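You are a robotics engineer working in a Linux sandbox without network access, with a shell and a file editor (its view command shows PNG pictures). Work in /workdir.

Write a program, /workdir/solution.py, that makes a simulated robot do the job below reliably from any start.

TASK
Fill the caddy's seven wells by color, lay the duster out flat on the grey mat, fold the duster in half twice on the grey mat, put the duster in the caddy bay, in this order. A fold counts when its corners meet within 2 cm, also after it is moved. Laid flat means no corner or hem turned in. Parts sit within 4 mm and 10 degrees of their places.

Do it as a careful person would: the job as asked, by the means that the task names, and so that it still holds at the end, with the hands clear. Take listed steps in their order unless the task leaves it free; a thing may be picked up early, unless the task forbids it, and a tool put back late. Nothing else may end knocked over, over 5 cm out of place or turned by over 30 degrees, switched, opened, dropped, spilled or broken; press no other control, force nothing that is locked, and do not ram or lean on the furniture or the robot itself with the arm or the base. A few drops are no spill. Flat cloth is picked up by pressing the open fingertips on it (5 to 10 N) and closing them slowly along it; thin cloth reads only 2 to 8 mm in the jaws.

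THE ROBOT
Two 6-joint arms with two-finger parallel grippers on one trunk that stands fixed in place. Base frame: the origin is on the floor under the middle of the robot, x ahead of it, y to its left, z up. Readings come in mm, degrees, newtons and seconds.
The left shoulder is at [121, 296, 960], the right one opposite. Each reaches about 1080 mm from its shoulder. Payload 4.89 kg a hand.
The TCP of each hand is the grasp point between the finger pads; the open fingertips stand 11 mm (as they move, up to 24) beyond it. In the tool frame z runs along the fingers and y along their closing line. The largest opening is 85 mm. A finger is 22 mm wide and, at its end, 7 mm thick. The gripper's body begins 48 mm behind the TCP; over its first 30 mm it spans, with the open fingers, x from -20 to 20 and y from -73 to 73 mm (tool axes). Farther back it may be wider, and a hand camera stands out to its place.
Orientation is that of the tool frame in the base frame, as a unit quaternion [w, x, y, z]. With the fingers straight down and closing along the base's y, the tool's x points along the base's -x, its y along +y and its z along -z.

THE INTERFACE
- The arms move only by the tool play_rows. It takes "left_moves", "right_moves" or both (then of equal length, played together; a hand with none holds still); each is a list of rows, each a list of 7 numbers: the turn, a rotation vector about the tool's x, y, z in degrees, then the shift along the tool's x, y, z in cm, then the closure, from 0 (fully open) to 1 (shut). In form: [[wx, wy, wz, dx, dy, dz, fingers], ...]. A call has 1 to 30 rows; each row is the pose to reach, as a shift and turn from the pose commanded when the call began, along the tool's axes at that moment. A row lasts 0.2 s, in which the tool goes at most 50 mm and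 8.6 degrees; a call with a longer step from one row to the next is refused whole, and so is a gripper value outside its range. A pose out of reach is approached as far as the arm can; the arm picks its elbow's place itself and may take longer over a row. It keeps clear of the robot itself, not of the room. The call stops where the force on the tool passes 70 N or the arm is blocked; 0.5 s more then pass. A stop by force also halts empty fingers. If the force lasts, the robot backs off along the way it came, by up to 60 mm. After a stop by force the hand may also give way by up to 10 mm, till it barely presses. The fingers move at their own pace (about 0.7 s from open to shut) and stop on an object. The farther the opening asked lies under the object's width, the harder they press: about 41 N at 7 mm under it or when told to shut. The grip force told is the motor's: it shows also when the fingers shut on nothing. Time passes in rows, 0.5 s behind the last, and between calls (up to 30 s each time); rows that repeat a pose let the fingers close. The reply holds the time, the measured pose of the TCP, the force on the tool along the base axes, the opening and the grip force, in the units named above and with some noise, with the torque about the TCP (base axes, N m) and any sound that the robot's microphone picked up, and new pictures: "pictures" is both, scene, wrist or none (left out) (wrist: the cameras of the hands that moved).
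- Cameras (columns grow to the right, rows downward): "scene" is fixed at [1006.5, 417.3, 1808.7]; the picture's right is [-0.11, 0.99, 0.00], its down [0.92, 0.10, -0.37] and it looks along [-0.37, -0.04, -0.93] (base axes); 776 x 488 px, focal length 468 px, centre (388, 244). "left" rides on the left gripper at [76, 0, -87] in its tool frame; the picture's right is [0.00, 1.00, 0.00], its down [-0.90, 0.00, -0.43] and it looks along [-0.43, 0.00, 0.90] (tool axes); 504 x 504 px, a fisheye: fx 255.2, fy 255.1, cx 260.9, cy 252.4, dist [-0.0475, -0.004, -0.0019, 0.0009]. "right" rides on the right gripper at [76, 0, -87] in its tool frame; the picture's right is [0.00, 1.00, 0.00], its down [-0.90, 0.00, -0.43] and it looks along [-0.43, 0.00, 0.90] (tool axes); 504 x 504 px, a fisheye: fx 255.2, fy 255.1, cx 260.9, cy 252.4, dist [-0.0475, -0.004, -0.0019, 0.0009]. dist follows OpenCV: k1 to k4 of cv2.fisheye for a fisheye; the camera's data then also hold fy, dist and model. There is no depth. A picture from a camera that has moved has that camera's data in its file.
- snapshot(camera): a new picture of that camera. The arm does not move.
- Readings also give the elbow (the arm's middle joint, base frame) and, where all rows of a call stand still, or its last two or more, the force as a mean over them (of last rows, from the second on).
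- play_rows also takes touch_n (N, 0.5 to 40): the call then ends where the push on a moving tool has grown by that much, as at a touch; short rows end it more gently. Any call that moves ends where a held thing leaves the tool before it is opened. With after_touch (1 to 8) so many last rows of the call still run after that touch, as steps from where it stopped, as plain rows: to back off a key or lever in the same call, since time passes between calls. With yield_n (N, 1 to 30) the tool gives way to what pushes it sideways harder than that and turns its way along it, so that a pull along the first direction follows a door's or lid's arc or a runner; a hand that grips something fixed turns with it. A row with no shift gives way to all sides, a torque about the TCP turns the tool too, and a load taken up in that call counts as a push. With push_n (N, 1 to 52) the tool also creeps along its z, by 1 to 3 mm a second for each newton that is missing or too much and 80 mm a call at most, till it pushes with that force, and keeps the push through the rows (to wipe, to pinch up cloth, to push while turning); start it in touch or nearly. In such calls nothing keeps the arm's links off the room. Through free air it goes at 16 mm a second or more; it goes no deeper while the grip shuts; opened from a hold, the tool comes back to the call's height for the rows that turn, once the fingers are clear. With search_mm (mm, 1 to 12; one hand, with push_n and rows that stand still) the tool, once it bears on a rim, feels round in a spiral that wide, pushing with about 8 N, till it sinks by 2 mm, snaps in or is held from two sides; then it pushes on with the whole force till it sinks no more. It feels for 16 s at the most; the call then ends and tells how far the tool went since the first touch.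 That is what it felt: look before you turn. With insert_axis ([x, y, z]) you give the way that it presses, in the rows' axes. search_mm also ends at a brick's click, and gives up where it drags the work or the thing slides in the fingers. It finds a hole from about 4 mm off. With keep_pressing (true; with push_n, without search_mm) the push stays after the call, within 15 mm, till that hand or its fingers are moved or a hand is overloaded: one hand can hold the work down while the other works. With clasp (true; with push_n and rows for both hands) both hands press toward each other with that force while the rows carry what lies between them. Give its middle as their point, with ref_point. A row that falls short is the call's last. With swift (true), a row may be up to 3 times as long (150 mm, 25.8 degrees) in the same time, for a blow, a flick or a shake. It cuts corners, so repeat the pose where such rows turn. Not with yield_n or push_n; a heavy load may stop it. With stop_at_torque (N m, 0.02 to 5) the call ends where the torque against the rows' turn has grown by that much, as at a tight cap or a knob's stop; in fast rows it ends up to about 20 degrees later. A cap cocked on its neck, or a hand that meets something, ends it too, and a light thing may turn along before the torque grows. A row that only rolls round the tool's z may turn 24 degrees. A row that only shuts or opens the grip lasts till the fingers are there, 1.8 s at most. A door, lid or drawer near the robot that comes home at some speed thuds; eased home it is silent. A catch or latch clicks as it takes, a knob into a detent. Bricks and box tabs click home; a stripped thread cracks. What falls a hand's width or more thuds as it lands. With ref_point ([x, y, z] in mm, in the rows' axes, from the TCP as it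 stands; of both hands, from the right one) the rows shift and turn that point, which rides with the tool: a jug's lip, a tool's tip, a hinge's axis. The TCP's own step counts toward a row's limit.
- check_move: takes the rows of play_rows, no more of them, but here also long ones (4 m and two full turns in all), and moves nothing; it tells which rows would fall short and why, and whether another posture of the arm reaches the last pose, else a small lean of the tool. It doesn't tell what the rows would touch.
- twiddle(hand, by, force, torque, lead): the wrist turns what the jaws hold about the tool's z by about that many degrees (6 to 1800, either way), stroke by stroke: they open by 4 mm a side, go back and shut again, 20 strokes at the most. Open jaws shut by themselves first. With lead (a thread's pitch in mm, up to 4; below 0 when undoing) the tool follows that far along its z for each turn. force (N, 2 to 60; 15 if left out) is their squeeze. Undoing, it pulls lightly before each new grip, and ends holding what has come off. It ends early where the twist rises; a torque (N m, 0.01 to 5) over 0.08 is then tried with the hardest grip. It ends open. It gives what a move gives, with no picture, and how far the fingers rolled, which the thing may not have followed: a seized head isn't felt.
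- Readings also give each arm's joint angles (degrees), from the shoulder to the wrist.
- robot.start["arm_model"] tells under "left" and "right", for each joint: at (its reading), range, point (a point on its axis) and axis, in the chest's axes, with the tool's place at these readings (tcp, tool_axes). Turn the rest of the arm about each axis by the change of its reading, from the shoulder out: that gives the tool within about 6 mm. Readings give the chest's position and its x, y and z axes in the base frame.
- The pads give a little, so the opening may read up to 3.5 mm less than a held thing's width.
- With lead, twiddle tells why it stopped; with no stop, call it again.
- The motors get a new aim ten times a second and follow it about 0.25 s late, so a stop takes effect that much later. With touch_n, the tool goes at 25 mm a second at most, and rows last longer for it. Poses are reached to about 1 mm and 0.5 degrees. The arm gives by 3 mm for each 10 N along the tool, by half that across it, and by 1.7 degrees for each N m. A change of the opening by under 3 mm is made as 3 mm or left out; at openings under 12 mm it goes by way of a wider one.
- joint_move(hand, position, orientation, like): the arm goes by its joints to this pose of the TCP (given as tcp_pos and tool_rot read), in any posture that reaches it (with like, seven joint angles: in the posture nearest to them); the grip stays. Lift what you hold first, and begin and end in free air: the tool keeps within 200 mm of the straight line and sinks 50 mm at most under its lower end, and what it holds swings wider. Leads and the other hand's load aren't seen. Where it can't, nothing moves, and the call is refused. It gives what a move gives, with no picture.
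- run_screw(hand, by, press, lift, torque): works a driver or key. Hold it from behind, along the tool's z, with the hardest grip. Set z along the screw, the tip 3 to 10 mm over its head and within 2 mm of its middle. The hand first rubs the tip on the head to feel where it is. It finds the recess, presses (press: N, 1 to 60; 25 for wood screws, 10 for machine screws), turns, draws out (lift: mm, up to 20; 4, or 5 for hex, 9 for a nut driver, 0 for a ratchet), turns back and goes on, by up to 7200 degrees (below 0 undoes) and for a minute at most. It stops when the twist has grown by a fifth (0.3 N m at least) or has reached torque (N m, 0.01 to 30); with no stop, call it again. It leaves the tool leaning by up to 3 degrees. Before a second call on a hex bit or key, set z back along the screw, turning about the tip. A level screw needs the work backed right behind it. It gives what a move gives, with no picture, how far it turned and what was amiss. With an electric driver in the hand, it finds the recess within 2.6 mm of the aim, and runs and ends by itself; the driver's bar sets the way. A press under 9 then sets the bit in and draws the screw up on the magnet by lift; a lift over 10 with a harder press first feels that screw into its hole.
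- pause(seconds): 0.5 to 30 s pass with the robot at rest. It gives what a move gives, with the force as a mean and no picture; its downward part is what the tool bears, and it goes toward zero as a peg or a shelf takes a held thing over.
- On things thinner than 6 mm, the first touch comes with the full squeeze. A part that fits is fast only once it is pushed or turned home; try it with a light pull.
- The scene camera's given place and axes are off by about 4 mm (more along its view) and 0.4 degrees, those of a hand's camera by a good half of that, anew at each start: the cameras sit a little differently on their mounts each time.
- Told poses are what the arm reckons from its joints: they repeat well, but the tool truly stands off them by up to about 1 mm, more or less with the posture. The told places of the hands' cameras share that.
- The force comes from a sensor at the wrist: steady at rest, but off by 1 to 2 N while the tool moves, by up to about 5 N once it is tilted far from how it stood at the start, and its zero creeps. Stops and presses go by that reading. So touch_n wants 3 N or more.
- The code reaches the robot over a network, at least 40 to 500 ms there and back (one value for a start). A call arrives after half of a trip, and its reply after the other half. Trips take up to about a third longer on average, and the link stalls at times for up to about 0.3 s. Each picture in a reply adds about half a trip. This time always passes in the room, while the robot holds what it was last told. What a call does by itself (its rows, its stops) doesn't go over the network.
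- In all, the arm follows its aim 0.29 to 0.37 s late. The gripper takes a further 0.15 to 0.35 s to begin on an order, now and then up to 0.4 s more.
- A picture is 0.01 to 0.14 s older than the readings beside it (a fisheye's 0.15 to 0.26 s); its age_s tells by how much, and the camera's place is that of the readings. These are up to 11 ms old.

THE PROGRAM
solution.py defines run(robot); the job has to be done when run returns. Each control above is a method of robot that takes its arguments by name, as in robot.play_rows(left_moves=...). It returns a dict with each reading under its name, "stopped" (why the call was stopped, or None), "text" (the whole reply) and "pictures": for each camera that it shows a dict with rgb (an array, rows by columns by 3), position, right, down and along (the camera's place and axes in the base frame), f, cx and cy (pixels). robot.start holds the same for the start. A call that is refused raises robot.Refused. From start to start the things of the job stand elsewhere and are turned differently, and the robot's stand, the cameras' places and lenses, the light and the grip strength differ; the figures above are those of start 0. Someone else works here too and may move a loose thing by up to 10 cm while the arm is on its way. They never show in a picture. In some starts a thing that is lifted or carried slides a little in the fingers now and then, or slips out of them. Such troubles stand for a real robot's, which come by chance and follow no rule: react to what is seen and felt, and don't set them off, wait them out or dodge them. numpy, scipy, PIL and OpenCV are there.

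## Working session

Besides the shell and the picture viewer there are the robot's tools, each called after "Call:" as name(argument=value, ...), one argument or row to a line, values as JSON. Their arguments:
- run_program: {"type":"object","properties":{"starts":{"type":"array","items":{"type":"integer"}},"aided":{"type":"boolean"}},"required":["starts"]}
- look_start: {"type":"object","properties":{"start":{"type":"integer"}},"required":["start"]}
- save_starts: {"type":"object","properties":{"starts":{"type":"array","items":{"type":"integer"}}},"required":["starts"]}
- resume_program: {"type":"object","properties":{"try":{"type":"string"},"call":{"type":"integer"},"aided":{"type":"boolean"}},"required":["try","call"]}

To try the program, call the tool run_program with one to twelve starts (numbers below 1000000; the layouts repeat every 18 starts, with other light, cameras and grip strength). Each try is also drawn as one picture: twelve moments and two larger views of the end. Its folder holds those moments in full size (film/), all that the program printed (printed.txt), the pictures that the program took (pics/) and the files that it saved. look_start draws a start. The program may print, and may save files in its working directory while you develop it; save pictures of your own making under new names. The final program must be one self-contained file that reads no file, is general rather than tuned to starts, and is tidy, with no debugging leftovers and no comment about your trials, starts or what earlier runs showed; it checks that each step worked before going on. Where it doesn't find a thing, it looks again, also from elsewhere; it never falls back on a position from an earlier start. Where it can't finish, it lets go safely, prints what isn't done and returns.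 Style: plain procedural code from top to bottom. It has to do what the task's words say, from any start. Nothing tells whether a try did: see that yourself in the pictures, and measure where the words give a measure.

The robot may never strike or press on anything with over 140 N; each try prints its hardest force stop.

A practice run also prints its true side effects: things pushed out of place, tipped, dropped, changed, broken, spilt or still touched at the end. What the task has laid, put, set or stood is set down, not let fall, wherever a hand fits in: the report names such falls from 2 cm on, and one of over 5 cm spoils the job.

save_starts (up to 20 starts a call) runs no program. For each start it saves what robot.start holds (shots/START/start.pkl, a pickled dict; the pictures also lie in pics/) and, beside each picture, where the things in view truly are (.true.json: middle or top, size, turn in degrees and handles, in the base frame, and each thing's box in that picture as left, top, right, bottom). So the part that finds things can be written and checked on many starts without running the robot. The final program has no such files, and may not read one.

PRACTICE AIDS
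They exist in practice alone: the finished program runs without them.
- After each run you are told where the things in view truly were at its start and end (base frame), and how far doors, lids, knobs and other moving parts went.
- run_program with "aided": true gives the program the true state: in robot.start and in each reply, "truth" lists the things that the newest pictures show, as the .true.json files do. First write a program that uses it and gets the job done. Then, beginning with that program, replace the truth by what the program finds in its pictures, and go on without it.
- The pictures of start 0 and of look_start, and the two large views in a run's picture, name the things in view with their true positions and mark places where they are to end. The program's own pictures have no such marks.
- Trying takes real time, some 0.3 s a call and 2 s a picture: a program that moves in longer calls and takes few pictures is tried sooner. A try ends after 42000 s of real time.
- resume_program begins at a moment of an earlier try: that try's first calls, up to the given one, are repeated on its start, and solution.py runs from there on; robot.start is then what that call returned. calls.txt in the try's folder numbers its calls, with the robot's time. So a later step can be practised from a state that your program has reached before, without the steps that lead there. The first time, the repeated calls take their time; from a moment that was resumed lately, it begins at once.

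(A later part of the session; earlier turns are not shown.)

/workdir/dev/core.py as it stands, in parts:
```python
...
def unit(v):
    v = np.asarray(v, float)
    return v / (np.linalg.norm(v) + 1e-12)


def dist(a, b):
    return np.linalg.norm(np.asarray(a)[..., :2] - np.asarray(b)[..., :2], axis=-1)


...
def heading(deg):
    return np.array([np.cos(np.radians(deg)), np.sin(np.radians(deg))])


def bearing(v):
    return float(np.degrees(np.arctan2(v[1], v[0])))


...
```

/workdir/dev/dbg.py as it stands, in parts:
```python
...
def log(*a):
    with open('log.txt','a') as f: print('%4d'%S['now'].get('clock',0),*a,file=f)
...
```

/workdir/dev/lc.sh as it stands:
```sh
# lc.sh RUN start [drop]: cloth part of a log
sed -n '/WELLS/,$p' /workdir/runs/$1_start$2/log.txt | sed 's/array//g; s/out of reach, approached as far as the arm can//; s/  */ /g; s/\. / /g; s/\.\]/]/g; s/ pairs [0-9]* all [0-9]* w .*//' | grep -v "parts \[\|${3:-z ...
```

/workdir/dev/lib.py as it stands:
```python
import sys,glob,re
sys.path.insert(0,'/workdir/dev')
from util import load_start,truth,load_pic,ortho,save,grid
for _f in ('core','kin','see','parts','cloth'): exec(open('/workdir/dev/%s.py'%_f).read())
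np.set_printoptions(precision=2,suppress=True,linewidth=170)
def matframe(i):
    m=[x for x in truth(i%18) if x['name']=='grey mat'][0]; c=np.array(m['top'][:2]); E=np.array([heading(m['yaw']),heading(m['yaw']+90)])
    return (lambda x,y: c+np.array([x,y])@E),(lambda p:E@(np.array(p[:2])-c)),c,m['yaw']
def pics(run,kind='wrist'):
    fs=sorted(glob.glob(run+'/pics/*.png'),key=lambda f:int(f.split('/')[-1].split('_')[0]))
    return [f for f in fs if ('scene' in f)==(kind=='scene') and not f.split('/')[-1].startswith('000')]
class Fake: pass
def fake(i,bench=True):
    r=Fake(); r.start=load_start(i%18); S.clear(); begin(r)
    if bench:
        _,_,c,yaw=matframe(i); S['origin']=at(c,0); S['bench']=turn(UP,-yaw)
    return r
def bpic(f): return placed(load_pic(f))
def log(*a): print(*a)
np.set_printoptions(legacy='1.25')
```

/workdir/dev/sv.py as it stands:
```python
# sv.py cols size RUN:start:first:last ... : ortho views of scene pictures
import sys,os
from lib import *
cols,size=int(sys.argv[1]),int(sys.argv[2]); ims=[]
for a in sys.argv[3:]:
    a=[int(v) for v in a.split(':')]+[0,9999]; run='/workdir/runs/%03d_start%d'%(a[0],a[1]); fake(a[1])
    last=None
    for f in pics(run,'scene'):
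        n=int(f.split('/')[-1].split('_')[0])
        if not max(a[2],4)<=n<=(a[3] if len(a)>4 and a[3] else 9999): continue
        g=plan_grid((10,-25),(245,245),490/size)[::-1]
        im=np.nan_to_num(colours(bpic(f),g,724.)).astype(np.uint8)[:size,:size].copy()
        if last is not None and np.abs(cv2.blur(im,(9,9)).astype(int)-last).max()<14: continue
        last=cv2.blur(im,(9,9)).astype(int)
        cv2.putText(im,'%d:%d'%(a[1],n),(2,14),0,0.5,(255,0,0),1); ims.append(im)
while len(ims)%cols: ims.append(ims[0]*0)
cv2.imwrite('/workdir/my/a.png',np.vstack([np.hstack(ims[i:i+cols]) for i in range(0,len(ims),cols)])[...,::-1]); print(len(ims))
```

View /workdir/my/a.png

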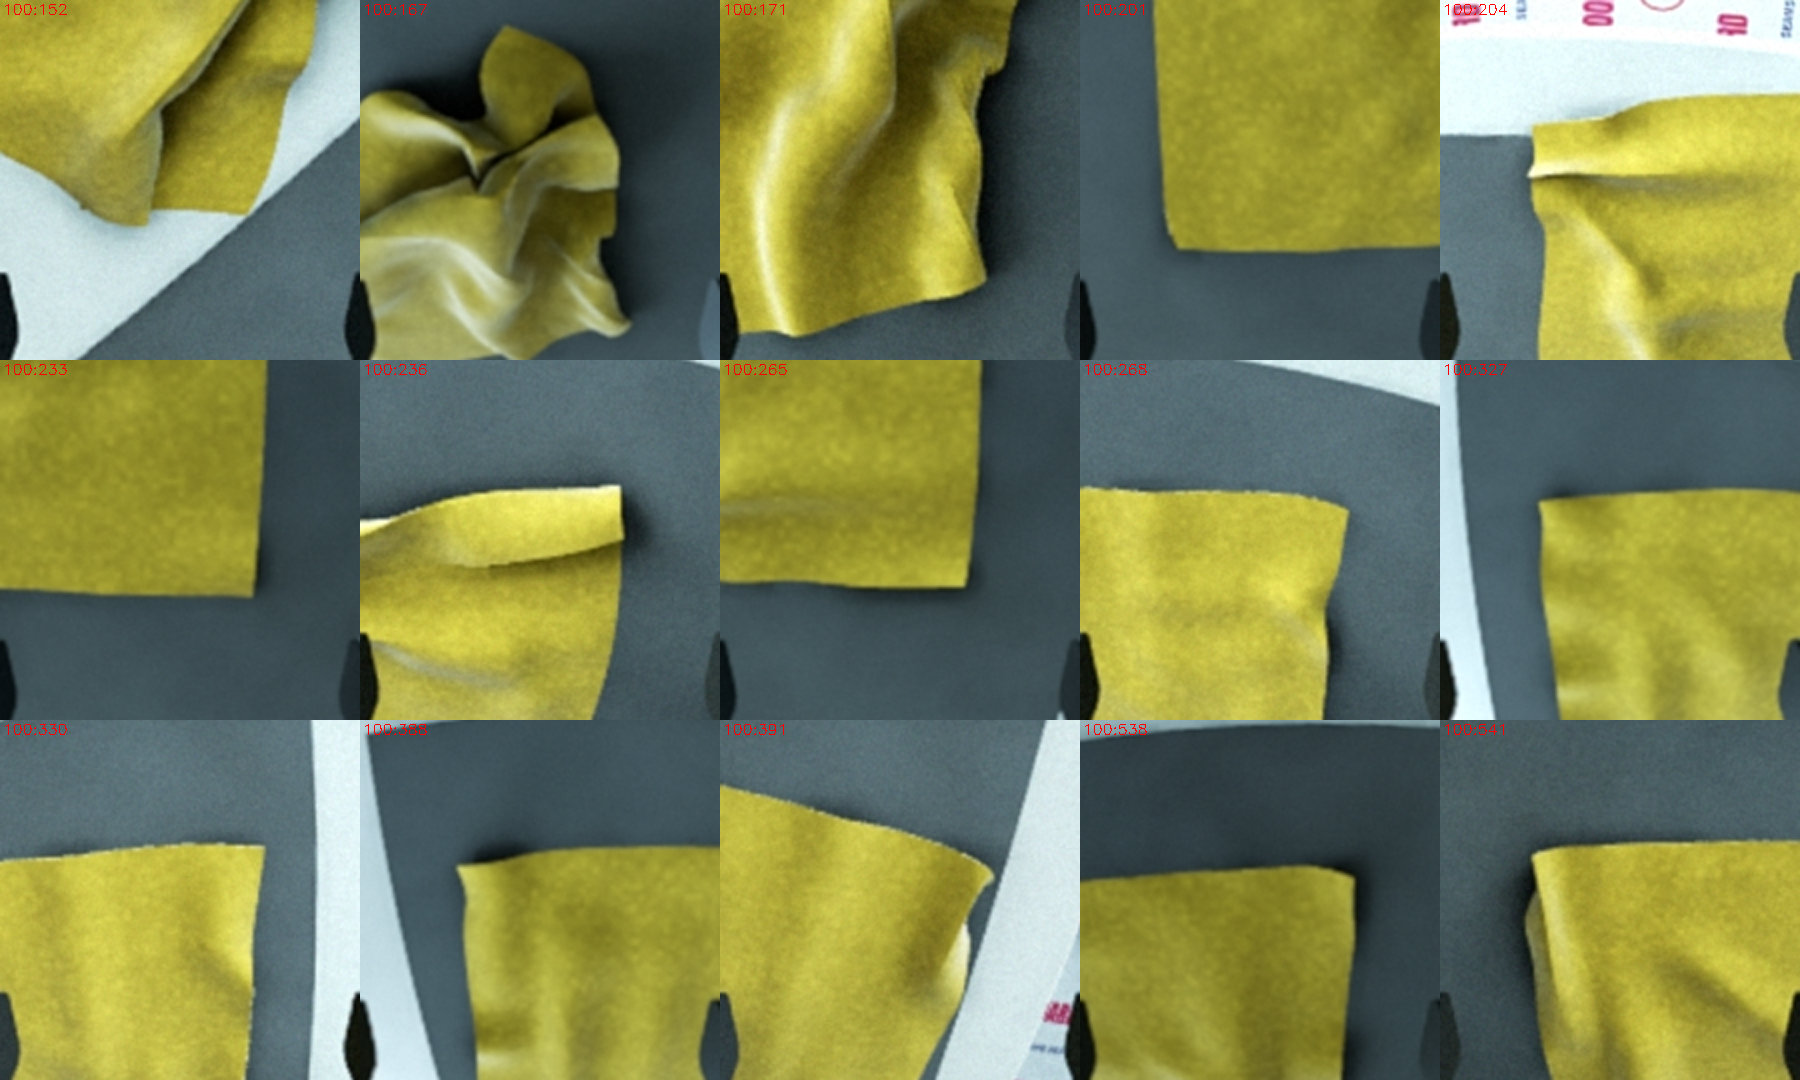

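```bash
cd /workdir/dev; python3 sv.py 12 150 104:102:1:40 104:103:1:40 104:107:1:40 104:109:1:40 104:111:1:40; for s in 102 103 107 109 111; do echo == $s; sh lc.sh 104 $s 'corner \|ironed\|taut\|gathered\|true_b' | sed 's/TRUE survey.*top/t/; s/ True//; s/\([0-9]\)\.[0-9]*/\1/g' | awk '{$1="";print}' | cut -c1-48 | tr '\n' ';' | cut -c1-1100; echo; done
```

```text
12
== 102
 WELLS; t 49 open 0; drag [241 -28 ] -95 70; t 35 open 0; lay 2 [ 21 -217] [ 214 -139] [0 1]; t 11 open 0; flat? 0 [294 291 291 300] [4 4 1 4] 3; close 0 [291 286 283 284] [[-130, -182], [162, ; fold 1 [-131 -40 ] [155 -29]; TRUE flat (-136,108,10) (148,120,7) (167,-174,5; plan 0 None; t 15 open 0; folded? 0 [ 0 3 -4 4] [3 8 2 1] 5; close 0 [142 293 146 285] [[142, -208], [169, -; slid span01 282 span32 296 [-1 16 -8] [12 9 -7]; overhang 6; rucked span01 249 span32 255 [ 2 20 -7] [ 8 17 ; back span01 262 span32 255 [ 8 4 -7] [ 1 2 -7] ; close 0 [142 259 146 284] [[142, -208], [153, -; plan 0 {'left': 20, 'right': -12}; taken span01 217 span32 225 [-2 -3 -7] [ 6 -2 -; taken span01 211 span32 211 [ 2 0 -4] [ 3 6 -7]; TRUE hanging (-110,-54,47) (-61,-55,48) (-88,-4; t 20 open 0; folded? 0 [-2 -2 2 3] [3 7 5 2] 4; sight_caddy 0 [508 43] 0; close 0 [135 149 144 146] [[152, -180], [157, -; stow [ 508 -110] 0; TRUE packet (9,-42,10) (16,-44,2) (11,-39,3) (7; TRUE scooped (5,-42,10) (16,-44,1) (8,-41,4) (3; scooped 4; bay [-67 -81] [96 85]; TRUE stowed (456,-32,13) (457,-38,6) (455,-34,8; t 

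== 103
 WELLS; t 54 open 0; drag [236 -36] -91 70; t 44 open 0; lay 2 [ 191 -128] [119 94] [-1 -0]; t 13 open 0; flat? 0 [288 295 291 288] [1 4 6 1 ] 4; close 0 [284 292 285 283] [[-117, -191], [165, ; fold 1 [-12 111] [ 23 -173]; TRUE flat (167,-160,6) (-126,-194,7) (-166,86,8; plan 0 None; t 18 open 0; folded? 0 [-3 1 -6 12] [ 2 16 5 1 ] 11; close 0 [147 306 142 287] [[142, -199], [170, -; slid span01 43 span32 25 [-281 44 -1] [-296 18 ; overhang -3; rucked span01 44 span32 25 [-254 24 -5] [-253 2; back span01 42 span32 15 [-267 25 -6] [-253 2 0; close 0 [149 274 139 273] [[133, -190], [145, -; plan 0 {'right': 20, 'left': -12}; taken span01 31 span32 19 [-228 14 -11] [-228 -; taken span01 44 span32 17 [-226 -6 -5] [-212 -3; TRUE hanging (-71,-70,46) (-97,-34,60) (-91,-85; t 32 open 0; folded? 0 [-14 -13 18 35] [ 3 8 37 4] 24; t 32 open 0; drag [ 26 -210 ] 105 70; t 40 open 0; drag [ 86 -34 ] -110 250; t 49 open 0; drag [ 55 -33] 41 70; t 49 open 0; drag [160 -3] -98 250; t 44 open 0; drag [ -2 -21] 31 70; t 51 open 0; drag [117 -68] -133 250; t 49 open 0; drag [-22 -58] -49 70; t 38 open

== 107
 WELLS; t 49 open 0; drag [218 -32] -88 70; t 32 open 0; lay 6 [ 208 -129] [138 78] [-1 -0]; t 50 open 0; drag [226 -66] -162 250; t 55 open 0; drag [118 -70] -119 70; t 37 open 0; drag [ 163 -150] 134 250; t 64 open 0; drag [ 18 -150] 47 70; t 55 open 0; drag [25 28] -100 250; t 51 open 0; drag [ 54 -115] 49 70; t 42 open 0; drag [-74 -19] -41 250; t 52 open 0; drag [112 -39] 124 70; t 57 open 0; drag [ -8 -98] 104 250; t 55 open 0; drag [ 26 -43] -71 70; t 59 open 0; drag [-39 -46] 36 250; t 61 open 0; drag [ 86 -49] -144 70; t 50 open 0; drag [46 16] -132 250; t 56 open 0; drag [18 53] -112 70; TROUBLE the duster does not lie flat; END 2990;

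== 109
 WELLS; t 57 open 0; drag [216 -41] -85 70; t 35 open 0; lay 3 [124 126] [-138 -3] [ 0 -1]; t 18 open 0; flat? 0 [282 297 294 283] [ 2 7 2 12] 8; lay 1 [120 76] [-172 56] [ 0 -1]; GATHER CUT clock: 335 left_tcp_pos: [827, 176, ; t 18 open 1; flat? 0 [294 298 294 296] [9 2 5 6] 7; lay 1 [168 75] [-125 92] [ 0 -1]; t 15 open 1; flat? 0 [292 301 297 291] [0 3 4 3] 4; close 0 [287 293 292 286] [[143, -197], [149, 9; fold 1 [-143 -56] [145 -53]; TRUE flat (-148,92,8) (149,94,1) (141,-202,6) (; plan 0 None; t 9 open 0; folded? 0 [-0 -0 -3 2] [1 4 3 2 ] 2; close 0 [145 292 145 288] [[136, -211], [159, -; slid span01 287 span32 298 [-5 24 -9] [ 5 21 0]; overhang -2; rucked span01 255 span32 252 [ 2 26 -10] [-1 23; back span01 271 span32 252 [ 9 17 -5] [-10 17 1; close 0 [145 270 142 283] [[133, -203], [148, -; plan 0 {'left': 20, 'right': -12}; taken span01 223 span32 224 [-2 3 -8] [-1 2 -1]; taken span01 212 span32 210 [-0 5 -8] [-2 2 0] ; TRUE hanging (-104,-48,48) (-87,-38,42) (-94,-3; t 14 open 0; folded? 0 [-3 0 2 12] [3 3 6 8] 5; sight_caddy 0 [507 45] 0; close 0 [141 148 158 143] [[14

== 111
 WELLS; t 48 open 0; drag [207 -73] -73 70; t 36 open 0; lay 2 [ 192 -174] [117 102] [ 0 -1]; t 12 open 0; flat? 0 [292 295 295 294] [5 2 7 1] 4; lay 2 [-132 -202] [ 151 -188] [0 1]; GATHER CUT clock: 409 left_tcp_pos: [626, 144, ; t 22 open 0; flat? 0 [295 284 284 297] [ 3 11 1 9] 8; lay 2 [ 136 -193] [137 100] [0 1]; t 12 open 0; flat? 0 [302 290 290 300] [ 8 10 0 5] 7; lay 3 [-137 107] [-124 -187] [0 1]; t 10 open 1; flat? 0 [293 291 300 300] [ 7 1 1 12 ] 7; lay 3 [151 114] [-134 113] [ 0 -1]; t 12 open 0; flat? 0 [295 300 294 291] [ 0 7 12 5] 7; lay 3 [150 101] [-138 99] [ 0 -1]; t 11 open 0; flat? 0 [291 297 295 298] [ 5 4 2 20] 13; lay 4 [ 141 -193] [130 94] [ 0 -1]; t 17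 open 0; flat? 0 [296 293 297 296] [ 2 14 7 3] 9; lay 5 [-147 -219] [ 143 -198] [0 1]; t 11 open 0; flat? 0 [297 292 292 298] [10 1 4 5] 7; lay 4 [142 130] [-138 119] [ 0 -1]; t 13 open 0; flat? 0 [300 298 290 292] [ 1 11 4 4] 7; lay 2 [-136 -194] [ 147 -205] [0 1]; t 10 open 0; flat? 0 [293 290 297 299] [11 3 1 4] 8; lay 5 [142 106] [-139 113] [ 0 -1]; t 14 open 0; flat? 0 [298 300 294 289] [ 0 13 3 0] 9; lay 
```

View /workdir/my/a.png

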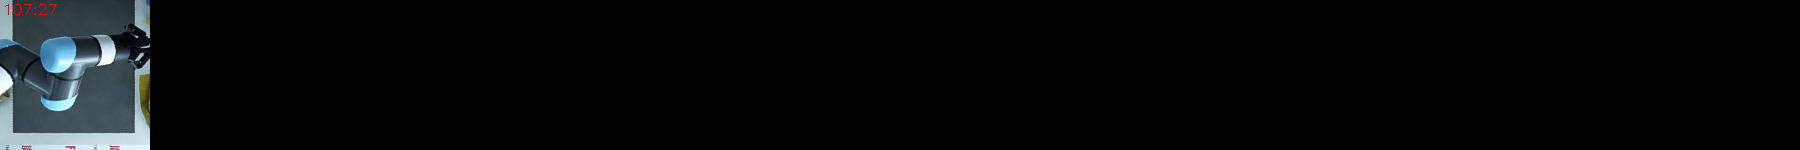

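```bash
cd /workdir/dev; python3 sv.py 12 150 104:102:147:999 104:103:147:999 104:107:147:999 104:109:147:999;  for s in 102 109 106; do echo == $s; sh lc.sh 104 $s 'corner \|ironed\|taut\|gathered\|true_b' | grep -A7 "TRUE packet" | head -24| cut -c1-130; done
```

```text
84
== 102
 498 TRUE packet (9,-42,10) (16,-44,2) (11,-39,3) (7,-41,5) top 20.0 open 0.26
 511 TRUE scooped (5,-42,10) (16,-44,1) (8,-41,4) (3,-42,5) top 24.0 open 0.23
 511 scooped 4.1
 537 bay [-67.59 -81.06] [96.35 85.92]
 537 TRUE stowed (456,-32,13) (457,-38,6) (455,-34,8) (457,-34,10) top 19.0 open 0.26
 537 TRUE survey (456,-32,13) (457,-38,6) (455,-34,8) (457,-34,10) top 19.0 open 0.26
 537 folded? 0.281 [ 5.7 6.1 11.1 16 ] [2.6 9.2 4.4 5.9] 7.7
 543 sight_caddy 0.49 [508.65 40.58] 0.0
--
 562 TRUE packet (456,-32,13) (457,-38,6) (455,-34,8) (457,-34,10) top 19.0 open 0.26
 575 bay [-67.54 -79.05] [97.34 89.37]
 575 TRUE stowed (456,-32,13) (457,-38,6) (455,-34,8) (457,-34,10) top 19.0 open 0.26
 575 TRUE survey (456,-32,13) (457,-38,6) (455,-34,8) (457,-34,10) top 19.0 open 0.26
 575 folded? 0.281 [ 5.5 6.4 11.3 16.1] [2.8 9.9 4.4 6 ] 7.7
 582 sight_caddy 0.46 [508.65 43.08] 0.0
 601 close 0.267 [151.4 154.5 161.7 150.3] [[590, -193], [608, -43], [455, -22], [440, -183]]
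 601 stow [ 508.65 -110.92] 0.0 False
 601 TRUE packet (456,-32,13) (457,-38,6) (455,-34,8) (457,-34,10) top 19.0 open 0.26
 614 bay [-67.44 -81.03] [97.25 85.92]
 614 TRUE stowed (456,-32,13) (457,-38,6) (455,-34,8) (457,-34,10) top 19.0 open 0.26
 614 TRUE survey (456,-32,13) (457,-38,6) (455,-34,8) (457,-34,10) top 19.0 open 0.26
 614 TRUE survey (456,-32,13) (457,-38,6) (455,-34,8) (457,-34,10) top 19.0 open 0.26
 614 drag [459.16 -27.42] -95.54947849052807 70.0
 644 TRUE survey (-123,-6,1) (163,30,1) (194,18,1) (126,-8,1) top 32.0 open 0.34
== 109
 663 TRUE packet (11,-41,14) (12,-28,3) (11,-27,5) (7,-37,4) top 14.0 open 0.27
 676 TRUE scooped (11,-40,12) (12,-27,3) (10,-26,4) (5,-37,3) top 28.0 open 0.23
 676 scooped 2.3
 696 bay [-495.13 -78.72] [-345.35 75.28]
 696 TRUE stowed (10,-41,13) (12,-27,3) (10,-26,4) (4,-37,3) top 19.0 open 0.25
 696 TRUE survey (10,-41,13) (12,-27,3) (10,-26,4) (4,-37,3) top 19.0 open 0.25
 696 folded? 0.242 [-7.9 -7.6 -6 15.3] [3.5 2.1 8.8 8.1] 8.3
 702 sight_caddy 0.57 [507.13 45.72] 0.0
--
 713 TRUE packet (10,-41,13) (12,-27,3) (10,-26,4) (4,-37,3) top 19.0 open 0.25
 728 TRUE scooped (4,-41,13) (12,-28,5) (6,-27,6) (-1,-37,3) top 28.0 open 0.22
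 728 scooped 2.3
 747 bay [-500.02 -77.72] [-353.22 75.28]
 747 TRUE stowed (3,-41,13) (12,-27,3) (6,-27,3) (-2,-38,3) top 23.0 open 0.24
 747 TRUE survey (3,-41,13) (12,-27,3) (6,-27,3) (-2,-38,3) top 23.0 open 0.24
 747 folded? 0.227 [-21.2 -11.5 -8.6 17 ] [ 1.4 2.6 10.6 8.1] 10.2
 747 TRUE survey (3,-41,13) (12,-27,3) (6,-27,3) (-2,-38,3) top 23.0 open 0.24
== 106
1328 TRUE packet (8,-48,18) (12,-40,1) (9,-38,7) (9,-45,7) top 18.0 open 0.27
1341 TRUE scooped (9,-46,18) (12,-40,1) (6,-39,5) (5,-47,5) top 44.0 open 0.24
1341 scooped 3.2
1366 bay [-76.77 -81.07] [86.19 90.2 ]
1366 TRUE stowed (461,-31,14) (441,-45,5) (436,-45,8) (436,-53,9) top 23.0 open 0.28
1366 folded? 0.28 [-0.5 4.4 15.8 23.9] [ 3 2.3 23.8 3.3] 16.7
1366 TRUE survey (461,-31,14) (441,-45,5) (436,-45,8) (436,-53,9) top 23.0 open 0.28
1366 folded? 0.285 [ 0.8 1.2 19.9 30.2] [ 3.3 3.5 25.6 3.8] 18.2
```

View /workdir/my/a.png

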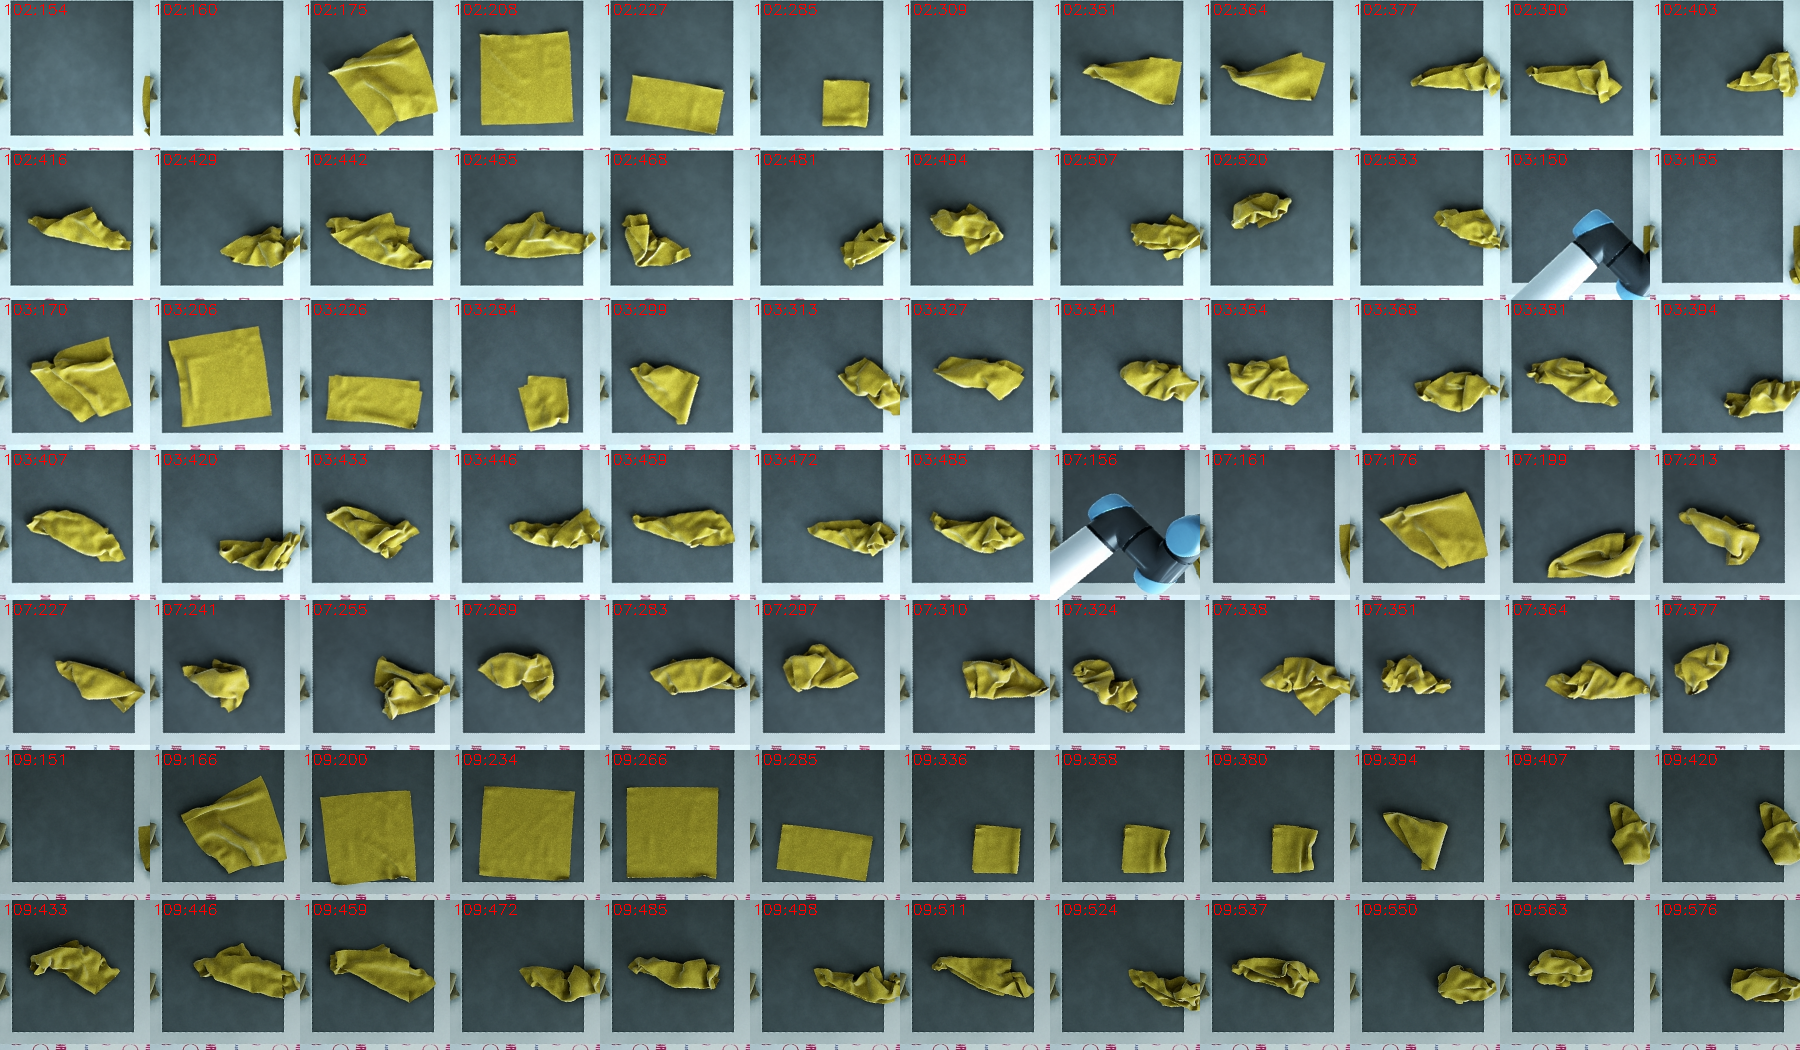

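```bash
cd /workdir/dev; cat > st.py <<'EOF'
# st.py RUN [starts]: one line per start
import sys,glob,re,numpy as np
run=sys.argv[1]
fs=sorted(glob.glob('/workdir/runs/%s_start*/log.txt'%run),key=lambda f:int(re.search(r'start(\d+)',f)[1]))
for f in fs:
    s=re.search(r'start(\d+)',f)[1]
    if len(sys.argv)>2 and s not in sys.argv[2:]: continue
    L=open(f).read().split('WELLS')[-1].split('\n'); out=[]
    for l in L:
        w=l.split()
        if len(w)<2: continue
        if w[1]=='TRUE' and w[2] in('survey','stowed','packet') and 'open' in l:
            o=float(re.search(r'open ([\d.]+)',l)[1]); p,a=re.search(r'pairs (\d+) all (\d+)',l).groups()
            t='%s%d'%({'survey':'','stowed':'B','packet':'P'}[w[2]],round(o*100))+('/a'+a if int(a)<80 else '/p'+p if int(p)<70 and o<.6 else '')
            if not out or out[-1]!=t: out.append(t)
        elif w[1]=='drag': out.append('d')
        elif w[1]=='lay': out.append('L'+w[2]+('' if w[-1]=='True' else 'n'))
        elif w[1]=='flat?':
            v=re.findall(r'\[([^\]]*)\]',l); out[-1]+='(%d)'%max(map(float,v[1].split()))
        elif w[1]=='fold': out.append('F')
        elif w[1]=='overhang': out.append('R%d'%float(w[2]))
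        elif w[1]=='taken': out.append('t'+'|'.join(x for x in w[-2:] if float(x)<20))
        elif w[1]=='scooped': out.append('s'+w[2])
        elif w[1] in('LOST','TROUBLE','SHORT'): out.append(w[1])
        elif w[1].startswith('#'): out.append(' '.join(w[1:]))
    print(s,'D' if int(s)%18 in(0,2,4,5,8,11,13,17) else 'H',' '.join(out)[:int(__import__('os').environ.get('W',330))])
EOF
python3 st.py 104; sh lc.sh 104 107 | sed -n 7,14p;  sh lc.sh 104 103 | sed -n 15,24p; grep -c LOST /workdir/runs/104_*/log.txt | tr '\n' ' ' | sed 's#/workdir/runs/104_start##g; s#/log.txt##g'
```

```text
100 H 34 d 50 L6.5 74 L3.8 72 L4.1 81 L2.8 98(23) L2.8 98(20) L2.7 97(24) L4.1 97(16) L6.9 87 L6.4 97(16) L3.7 96(21) L7.8 98(14) L3.3 95(20) L3.6 94(21) L7.8 98(15) L6.0 TROUBLE
101 D 37 d 60 L4.7 99(14) L1.6 94(16) L6.8 99(8) L2.7 99(8) L4.2 98(5) F 51/p6 R-3 t4.1 t4.1|3.5 25/a10 P25/a10 s6.5 B26/a12
102 H 36 d 77 L2.4 99(4) F 51/p11 R6 t3.2 t2.4|3.2 26/a10 P26/a10 s4.1 B26/a9 26/a9 P26/a9 B26/a9 26/a9 P26/a9 B26/a9 26/a9 d 34 d 34 d 26 d 27 d 23 d 28 d 25 d 41 d 37 d 24 d 17/a78 d 25 d 25 d 19/a71 d 22/p61 d TROUBLE
103 D 35 d 64 L2.0 98(6) F 52/p36 R-3 t5.2 t5.2|2.8 28/a54 d 29/p32 d 26 d 29 d 28 d 31 d 28 d 31 d 24 d 34 d 25 d 29 d 26 d 32 d 26 d 28 d TROUBLE
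104 H 34 d 78 L3.3 97(10) L1.7 99(7) L2.5 99(5) F 51/p8 R-3 t3.7 t3.0|3.7 25/a13 P25/a13 s3.0 B25/a11
105 H 35 d 76 L2.8 99(5) F 51/p10 R-3 t4.1 t2.7|4.1 27/a7 P27/a7 s8.1 B27/a7
106 H 33 d 53 L7.1 96(6) L2.3 98(10) L2.9 100(7) L3.6 95(8) L4.3 94(8) L4.9 96(8) L4.6 100(3) F 51/p27 L2.9 62 L1.5 54/p44 L4.7 60 d 51 L6.0 96(8) L2.4 98(5) F 50/p18 R-3 t3.7 t3.2|3.7 27/a19 P27/a19 s3.2 B28/a33 28/a33 TROUBLE
107 D 35 d 61 L6.4 36 d 28 d 28 d 25 d 33 d 29 d 31 d 28 d 33 d 23 d 37 d 20 d 32 d 19/p67 d TROUBLE
108 D 35 d 79 L2.4 88 L2.9 92(11) L1.9 97(12) L3.9 98(13) L2.5 98(10) L2.6 100(8) L3.8 99(12) L2.7 97(13) L6.8n 86 L4.2 96(9) L6.0 95(21) L6.9 97(15) L7.2 96(21) L5.6 98(14) L4.1 SHORT TROUBLE
109 H 32 d 76 L3.1 96(12) L1.8 100(9) L1.7 100(4) F 52/p9 R-2 t3.6 t10.4|3.6 27/a17 P27/a17 s2.3 B25/a17 25/a17 P25/a17 s2.3 B24/a19 24/a19 d 26 d 25 d 25 d 32 d 40 d 41 d 25 d 25 d 28 d 31 d 24 d 26 d 20/p69 d 22 d 25 d TROUBLE
110 D 36 d 80 L2.9 SHORT 81 L6.0 83 d 84 L6.2 SHORT 86 L5.3 87 d 80 L7.0 98(10) L2.9 97(5) L3.2 99(7) L3.9 99(5) L2.7 100(4) F 50/p7 R-2 t3.2 t3.2|3.2 26/a10 P26/a10 s2.4 B25/a10 25/a10 P25/a10 s3.6 B26/a15
111 H 32 d 73 L2.3 98(7) L2.0 96(11) L2.5 98(10) L3.5 100(12) L3.9 98(12) L3.2 98(20) L4.9 98(14) L5.0 98(10) L4.8 99(11) L2.6 99(11) L5.2 98(13) L4.4 98(10) L4.5 98(7) L3.4 97(9) L4.9 TROUBLE
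 302 TRUE survey (86,-126,1) (215,-126,0) (150,19,3) (-125,5,1) top 32.0 open 0.61
 302 lay 6.4 [ 208 -129] [138 78] [-1 -0] True
 311 corner left [138.39 77.76] [4.62 7.62]
 316 corner right [ 207.78 -129.01] [5.7 1.19]
 330 gathered [(7.6, 3.5), (8.4, 4.0)] 
 339 taut 262.0 0.0 2.0
 357 TRUE survey (159,-194,1) (-43,-193,13) (159,-127,45) (232,-61,-1) top 50.0 open 0.36
 357 drag [226.27 -66.53] -162.39470627421926 250.0
 299 TRUE survey (167,-160,6) (-126,-194,7) (-166,86,8) (125,132,1) top 13.0 open 0.98
 299 flat? 0.953 [288 295 291 288] [1.5 4.3 6.6 1 ] 4.7
 308 close 0.927 [284.1 292.1 285.8 283.2] [[-117, -191], [165, -155], [128, 134], [-154, 90]]
 308 fold 1 [-12.74 111.98] [ 23.63 -173.34]
 308 TRUE flat (167,-160,6) (-126,-194,7) (-166,86,8) (125,132,1) top 13.0 open 0.98
 308 plan 0.0 None
 326 gathered [(6.3, 2.0), (9.0, 2.8)] 
 348 TRUE survey (170,-82,8) (159,-48,1) (-137,-30,1) (-117,-26,1) top 18.0 open 0.52
 348 folded? 0.499 [-3.4 1.6 -6 12.2] [ 2.1 16.2 5.8 1 ] 11.8
 365 close 0.482 [147.6 306.7 142.4 287.6] [[142, -199], [170, -54], [-136, -29], [-144, -171]]
100:0 101:1 102:0 103:0 104:0 105:0 106:0 107:1 108:0 109:0 110:0 111:1 
```

```bash
cd /workdir/dev; cat > t14.py <<'EOF'
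from lib import *
import sys
num=lambda s:[float(x) for x in re.findall(r'-?\d+\.?\d*',s)]
for run in sys.argv[1:]:
  for f in sorted(glob.glob('/workdir/runs/%s_start*/log.txt'%run)):
    s=int(re.search(r'start(\d+)',f)[1]); L=open(f).read().split('\n')
    for i,l in enumerate(L):
        if ' fold 1 ' in l:
            a=np.array(num(l.split('fold 1')[1])).reshape(2,2)
            C=np.array(num(L[i+1].split('flat')[1].split('top')[0])).reshape(4,3)
            j=[k for k in range(i,len(L)) if 'TRUE survey' in L[k]]
            if not j: continue
            E=np.array(num(L[j[0]].split('survey')[1].split('top')[0])).reshape(4,3)
            g=[x for x in L[i:j[0]] if 'gathered' in x]
            u=unit(a[1]-a[0]); n=heading(bearing(u)+90)  # n: left of the line; side that ends up...
            out=[]
            for k in (0,1):
                idx=np.argsort(abs((C[:,:2]-a[k])@u))[:2]; idx=idx[np.argsort((C[idx,:2]-a[k])@n)]  # -n side first
                d=dist(C[idx],a[k]); 
                out.append('pred %4d got %4d lat %4d z(%2d %2d)->(%2d %2d)'%(d[0]-d[1],(E[idx[0]]-E[idx[1]])[:2]@heading(82),(E[idx[0]]-E[idx[1]])[:2]@heading(-8),*C[idx,2],*E[idx,2]))
            print(run,s,'D' if s%18 in(0,2,4,5,8,11,13,17) else 'H',' | '.join(out),g[0].split('gathered')[1] if g else '')
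EOF
python3 t14.py 100 101 102 103 104
```

```text
103 42 H pred   -5 got    0 lat    0 z( 1  9)->( 2  9) | pred   -6 got   -1 lat    4 z( 4  2)->( 1  6)  [(7.5, 2.1), (6.7, 3.2)] 
103 47 D pred    6 got   -5 lat   -4 z( 9  1)->( 1  2) | pred    7 got    0 lat   -5 z( 1  2)->( 8 11)  [(7.1, 4.3), (7.6, 1.9)] 
103 59 D pred    8 got   -1 lat    7 z( 1  1)->( 1  1) | pred    4 got   -5 lat    8 z( 8  1)->( 1  1)  [(7.2, 2.0), (7.7, 2.0)] 
103 95 D pred    0 got   -1 lat    0 z( 5  1)->( 1  1) | pred   -4 got  -10 lat   -7 z( 1  1)->( 9 11)  [(9.2, 1.9), (7.6, 4.1)] 
104 101 D pred    5 got   -3 lat    1 z( 5  1)->( 1  1) | pred   10 got   -6 lat   -2 z( 2  1)->( 1  1)  [(8.7, 1.9), (7.5, 7.6)] 
104 102 H pred   -2 got   -2 lat    4 z( 1 10)->( 2  7) | pred   -5 got   -7 lat    5 z( 5  7)->( 1  8)  [(8.3, 1.5), (7.1, 1.5)] 
104 103 D pred   16 got   -6 lat  -19 z( 8  1)->( 1  1) | pred    7 got   32 lat  -15 z( 7  6)->( 1  8)  [(6.3, 2.0), (9.0, 2.8)] 
104 104 H pred  -10 got   -2 lat   -5 z( 1  5)->( 2  8) | pred   -6 got    0 lat    1 z( 1  8)->( 7 12)  [(7.4, 1.5), (8.9, 1.9)] 
104 105 H pred  -10 got   -5 lat    0 z( 1  8)->( 1  4) | pred   -4 got    0 lat    1 z( 7  7)->( 1 11)  [(8.2, 3.5), (7.7, 4.3)] 
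104 106 H pred    4 got   21 lat   16 z(10  8)->( 1  5) | pred    6 got   -9 lat   18 z( 2 10)->( 2 10)  [(7.8, 4.4), (7.3, 1.6)] 
104 106 H pred   -9 got   -2 lat    6 z(13  6)->( 1 18) | pred    0 got    2 lat    6 z( 1 13)->( 5 21)  [(8.4, 1.6), (6.9, 2.1)] 
104 109 H pred   -7 got    3 lat   -3 z(13  8)->( 1  9) | pred    0 got   -2 lat    0 z( 6  1)->( 1  1)  [(7.8, 2.3), (7.4, 2.3)] 
104 110 D pred    1 got   -4 lat    0 z(11  1)->( 1  1) | pred    0 got   -6 lat    2 z(15  1)->( 1  1)  [(7.7, 2.0), (8.5, 1.5)] 
```

```bash
cd /workdir/dev; for s in 102 103 104 106 109; do grep -n "overhang" /workdir/runs/104_start$s/log.txt | head -1; done; for s in 102 103 104 106 109; do ls /workdir/runs/104_start$s/pics | grep png | awk -F_ '$1>200' | tr '\n' ' ' | sed 's/.png//g' | cut -c1-420; echo; done
```

```text
89: 383   overhang 6.5
87: 381   overhang -3.0
102: 496   overhang -3.0
192:1228   overhang -3.0
104: 552   overhang -2.0
208_scene 211_right 227_scene 230_right 238_right 241_right 255_right 262_right 266_right 272_right 275_left 277_left 285_scene 288_right 291_right 299_right 306_right 309_scene 312_right 316_right 321_right 323_scene 326_right 330_right 335_right 337_scene 338_scene 341_right 351_scene 354_right 364_scene 367_right 377_scene 380_right 390_scene 393_right 403_scene 406_right 416_scene 419_right 429_scene 432_right 44

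206_scene 209_left 226_scene 230_left 239_left 242_left 251_left 257_left 263_left 270_left 273_right 275_right 284_scene 285_scene 288_left 299_scene 302_left 313_scene 316_left 327_scene 330_left 341_scene 344_left 354_scene 357_left 368_scene 371_left 381_scene 384_left 394_scene 397_left 407_scene 410_left 420_scene 423_left 433_scene 436_left 446_scene 449_left 459_scene 462_left 472_scene 475_left 485_scene 488

202_right 228_scene 231_left 234_right 260_scene 263_right 278_scene 281_right 288_right 292_right 300_right 307_right 311_right 317_right 320_left 322_left 330_scene 333_right 336_right 343_right 352_right 

201_right 228_scene 231_left 234_right 260_scene 263_left 266_right 291_scene 294_left 297_right 322_scene 325_left 328_right 353_scene 356_left 359_right 383_scene 386_right 401_scene 402_scene 405_left 408_right 432_scene 435_left 438_right 462_scene 465_left 468_right 492_scene 495_right 505_scene 508_left 511_right 535_scene 538_left 541_right 565_scene 568_right 582_scene 585_right 592_right 595_right 603_right 

203_left 206_right 234_scene 237_left 240_right 266_scene 269_right 285_scene 288_right 295_right 299_right 307_right 314_right 318_right 324_right 327_left 329_left 336_scene 339_right 342_right 349_right 356_right 358_scene 361_right 364_right 371_right 378_right 380_scene 381_scene 384_right 394_scene 397_right 407_scene 410_right 420_scene 423_right 433_scene 436_right 446_scene 449_right 459_scene 462_right 472_
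```

```bash
cd /workdir/dev; sh lc.sh 104 110 'ironed\|true_b' | sed -n 4,22p | cut -c1-200; grep -h "SHORT" /workdir/runs/104_start1*/log.txt | cut -c1-260; grep -h -B3 -A2 "LOST" /workdir/runs/104_start101/log.txt /workdir/runs/104_start111/log.txt | cut -c1-150
```

```text
 205 corner left [204.63 -32.09] [1.62 1.21]
 215 gathered [(6.4, 2.0)] 
 230 TRUE survey (52,-164,1) (231,-134,-1) (128,134,1) (-122,-7,1) top 30.0 open 0.8
 230 lay 2.9 [ 227 -133] [125 127] [-1 -0] True
 237 corner left [125.22 127.47] [0.77 2.77]
 242 corner right [ 226.78 -132.99] [ 2.75 -2.57]
 256 gathered [(5.9, 2.0), (7.4, 0.0)] 
 258 SHORT stopped in row 4 (right hand): the held thing left the tool; the comma []
 272 TRUE survey (52,-164,1) (241,-123,-1) (115,126,1) (-118,-3,1) top 28.0 open 0.81
 272 lay 6.0 [ 235 -124] [110 122] [-1 -0] True
 280 corner left [110.16 122.49] [0.61 2.45]
 285 corner right [ 235.47 -124.25] [ 3.8 -0.91]
 292 GATHER CUT clock: 292.3 left_tcp_pos: [714.2, 544.2, 747.6] left_tool_rot: [-0.002, -0.661, 0.751, -0.001] left_force: [0.3, 0.8, 0.9] left_mean 
 298 gathered [(6.8, 4.4), (7.4, 0.0)] 
 315 TRUE survey (53,-162,1) (252,-112,-1) (108,125,1) (-117,-1,3) top 26.0 open 0.83
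 315 drag [-112.83 -19.26] 42.61800985217743 70.0
 322 corner left [-112.83 -19.26] [0.25 4.26]
 334 gathered [(41.7, 2.0)] 
 347 TRUE survey (38,-160,1) (228,-108,-1) (86,143,1) (-140,4,1) top 30.0 open 0.84
  95 SHORT stopped in row 6 (left hand): the held thing left the tool; the comman []
1384 SHORT stopped in row 4 (right hand): the held thing left the tool; the comma []
 258 SHORT stopped in row 4 (right hand): the held thing left the tool; the comma []
 381 SHORT stopped in row 4 (right hand): the held thing left the tool; the comma []
 124 SHORT stopped in row 5 (right hand): the held thing left the tool; the comma []
  87   colour 1 [0.49 0.05 0.74  inf  inf  inf  inf]
  87   seen-true along,left [ 0.8 -0.2]
  95 SHORT stopped in row 6 (left hand): the held thing left the tool; the comman []
  95 LOST 1 [414.25 104.57 835.1 ] 0.0
  95   parts [(39, [296, 48, 746], 0), (39, [383, 135, 746], 0), (39, [380, 192, 746], 0), (19, [440, 21, 751], 0), (19, [470, 173, 745], 0), (19, [53
  98 survey 110 [(0, '|', [296, 46], -0.74, -0.34), (1, '|', [380, 135], -0.72, -0.35), (2, '|', [378, 190], -0.79, -0.04), (4, '|', [465, 171], -0.75
--
 115   colour 0 [0.02 0.53 0.96  inf  inf  inf  inf]
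 115   seen-true along,left [ 0.6 -0.4]
 124 SHORT stopped in row 5 (right hand): the held thing left the tool; the comma []
 124 LOST 0 [401.69  26.78 836.9 ] 17.6
 124   parts [(39, [385, 108, 739], 89), (39, [519, 69, 752], 0), (39, [288, 209, 746], 0), (19, [443, 7, 751], 0), (19, [492, 5, 751], 0), (19, [400,
 127 survey 96 [(0, '_', [386, 105], -0.89, -0.19), (2, '|', [289, 206], -0.76, -0.0), (5, '|', [399, 212], -0.84, -0.31)]
```

```bash
cd /workdir/dev; cat > t15.py <<'EOF'
from lib import *
import sys
for run in sys.argv[1:]:
  for f in sorted(glob.glob('/workdir/runs/%s_start*/log.txt'%run)):
    s=int(re.search(r'start(\d+)',f)[1]); L=open(f).read().split('\n'); last=None
    for i,l in enumerate(L):
        if ' folded? ' in l:
            t=[x for x in L[:i] if ' TRUE ' in x and 'pairs' in x][-1]
            p,a=re.search(r'pairs (\d+) all (\d+)',t).groups()
            c=[x for x in L[i+1:i+4] if ' close ' in x]
            key=(p,a)
            if key!=last: print(run,s,'p'+p if int(a)>100 else 'a'+a,re.sub(r'\s+',' ',l.split('folded?')[1]),'|',re.sub(r'\s+',' ',c[0].split('close')[1].split(']')[0]) if c else '')
            last=key
EOF
python3 t15.py 103 104 | sort -k3,3V
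```

```text
104 105 a7  0.256 [0.6 1. 2.1 6.1] [4.5 4.4 5.2 5. ] 2.5 |  0.245 [148.9 145.8 146.5 149.8
104 102 a9  0.281 [ 5.7 6.1 11.1 16. ] [2.6 9.2 4.4 5.9] 7.7 |  0.267 [150.5 154.6 162. 150.6
104 101 a10  0.248 [-1.5 -1.4 0.6 0.9] [3.3 4.7 7.6 2.1] 4.1 |  0.239 [142.9 147.2 144.8 147.7
104 102 a10  0.25 [-2.4 -2.3 2.8 3.6] [3.4 7.4 5.9 2.1] 4.3 |  0.234 [135.9 149.2 144.5 146.2
104 110 a10  0.232 [-13.8 -6.2 -6. 6.6] [2.7 3.2 8.8 4.3] 5.8 |  0.224 [136.8 142.6 148.8 138.3
104 110 a10  0.248 [-1.9 -1.2 -0.3 1.9] [3.6 3.6 7.5 2.4] 5.3 |  0.238 [144.6 145.7 145.1 147.1
104 104 a11  0.271 [4.8 5.5 6.7 9.7] [6.5 1. 5. 2.3] 4.3 | 
104 101 a12  0.269 [2.4 4.7 6.6 8. ] [3.5 1.9 7.2 2.4] 4.5 | 
103 42 a13  0.252 [-0.7 0.3 2.8 3.1] [3.3 6. 5.5 3.5] 2.9 |  [147.5 151.6 151.2 150.6
104 104 a13  0.251 [-1.4 0.9 1.4 1.6] [1.8 3.9 5.5 5. ] 3.0 |  0.243 [143.4 146.6 148.7 148.6
103 95 a14  0.248 [-6.2 -4.6 3.9 4.9] [1.6 1. 5.2 2.3] 4.5 |  [143.5 153.2 152.1 149. 
104 110 a15  0.25 [-6.2 -1.8 3.7 4.5] [2.2 0.6 4.9 2. ] 3.0 | 
103 47 a17  0.256 [-0.1 -0.1 3.2 6.7] [4.5 4.9 9.8 4.4] 5.4 |  [144.1 149.7 151.8 148.9
104 109 a17  0.242 [-7.9 -7.6 -6. 15.3] [3.5 2.1 8.8 8.1] 8.3 |  0.231 [138.9 142.6 160.1 133.6
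104 109 a17  0.258 [-3.6 0.6 2.7 12.7] [3.6 3.2 6.7 8.1] 5.4 |  0.245 [141.4 148.3 158.4 143.9
104 106 a19  0.252 [-1.1 -0.2 2.5 2.6] [5.1 3.8 4.8 3.4] 3.0 |  0.242 [144.9 148.2 146.6 147.5
104 109 a19  0.227 [-21.2 -11.5 -8.6 17. ] [ 1.4 2.6 10.6 8.1] 10.2 | 
104 106 a33  0.28 [-0.5 4.4 15.8 23.9] [ 3. 2.3 23.8 3.3] 16.7 | 
104 103 a54  0.255 [-14.4 -13.8 18. 35.4] [ 3.9 8.3 37.5 4.8] 24.3 | 
104 101 p6  0.494 [-1.7 -0.4 -3.2 1.8] [4.4 4.2 6.7 1.8] 3.7 |  0.463 [142.2 294.1 142.4 285.3
103 42 p7  0.49 [-3.6 0.4 -5.1 -1.3] [3.2 5.2 3.6 1. ] 4.0 |  [146.5 297.8 148.4 294.2
103 47 p7  0.498 [-1. 3. -4.8 1.9] [ 2.6 4.7 10.6 0.1] 6.6 |  [145.2 298.5 144.5 289.7
104 110 p7  0.485 [-3.7 -2.9 -4.6 -0. ] [4. 5. 5.2 1.7] 3.9 |  0.455 [140. 292.9 139.8 284.8
104 104 p8  0.494 [-2. 1.2 -3.8 -0. ] [1.7 7.5 5.3 0.5] 4.5 |  0.472 [147.6 289.7 141.6 289.2
104 109 p9  0.498 [-0.2 -0.2 -3.8 2.3] [1.4 4.9 3.6 2. ] 2.5 |  0.476 [145.4 292.4 145.5 288.4
104 105 p10  0.498 [ 0.1 1. -4. 1.1] [2.1 6. 3.9 1.1] 3.9 |  0.476 [146.7 291.7 145. 287.7
103 59 p11  0.498 [-4.3 2.3 -2.5 7.7] [0.4 9.6 6. 1.3] 5.8 |  [139.7 301.9 147.7 294.1
104 102 p11  0.504 [ 0.2 3. -4. 4.9] [3.3 8.2 2.7 1.2] 5.2 |  0.471 [142.4 293.2 146.3 285.5
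103 95 p13  0.49 [-3.8 -1. -4.2 3.6] [1.6 8.2 6.1 1.1] 5.0 |  [144.9 299.4 148. 291.8
104 106 p18  0.488 [-3.6 -0.4 -2.2 0.3] [6.3 8.4 4.3 2.6] 12.0 |  0.472 [144.9 289.8 142.1 292. 
104 106 p27  0.489 [-4.2 -3. -3.3 12.8] [ 6.9 9.5 20. 2.4] 14.0 | 
104 103 p36  0.499 [-3.4 1.6 -6. 12.2] [ 2.1 16.2 5.8 1. ] 11.8 |  0.482 [147.6 306.7 142.4 287.6
```

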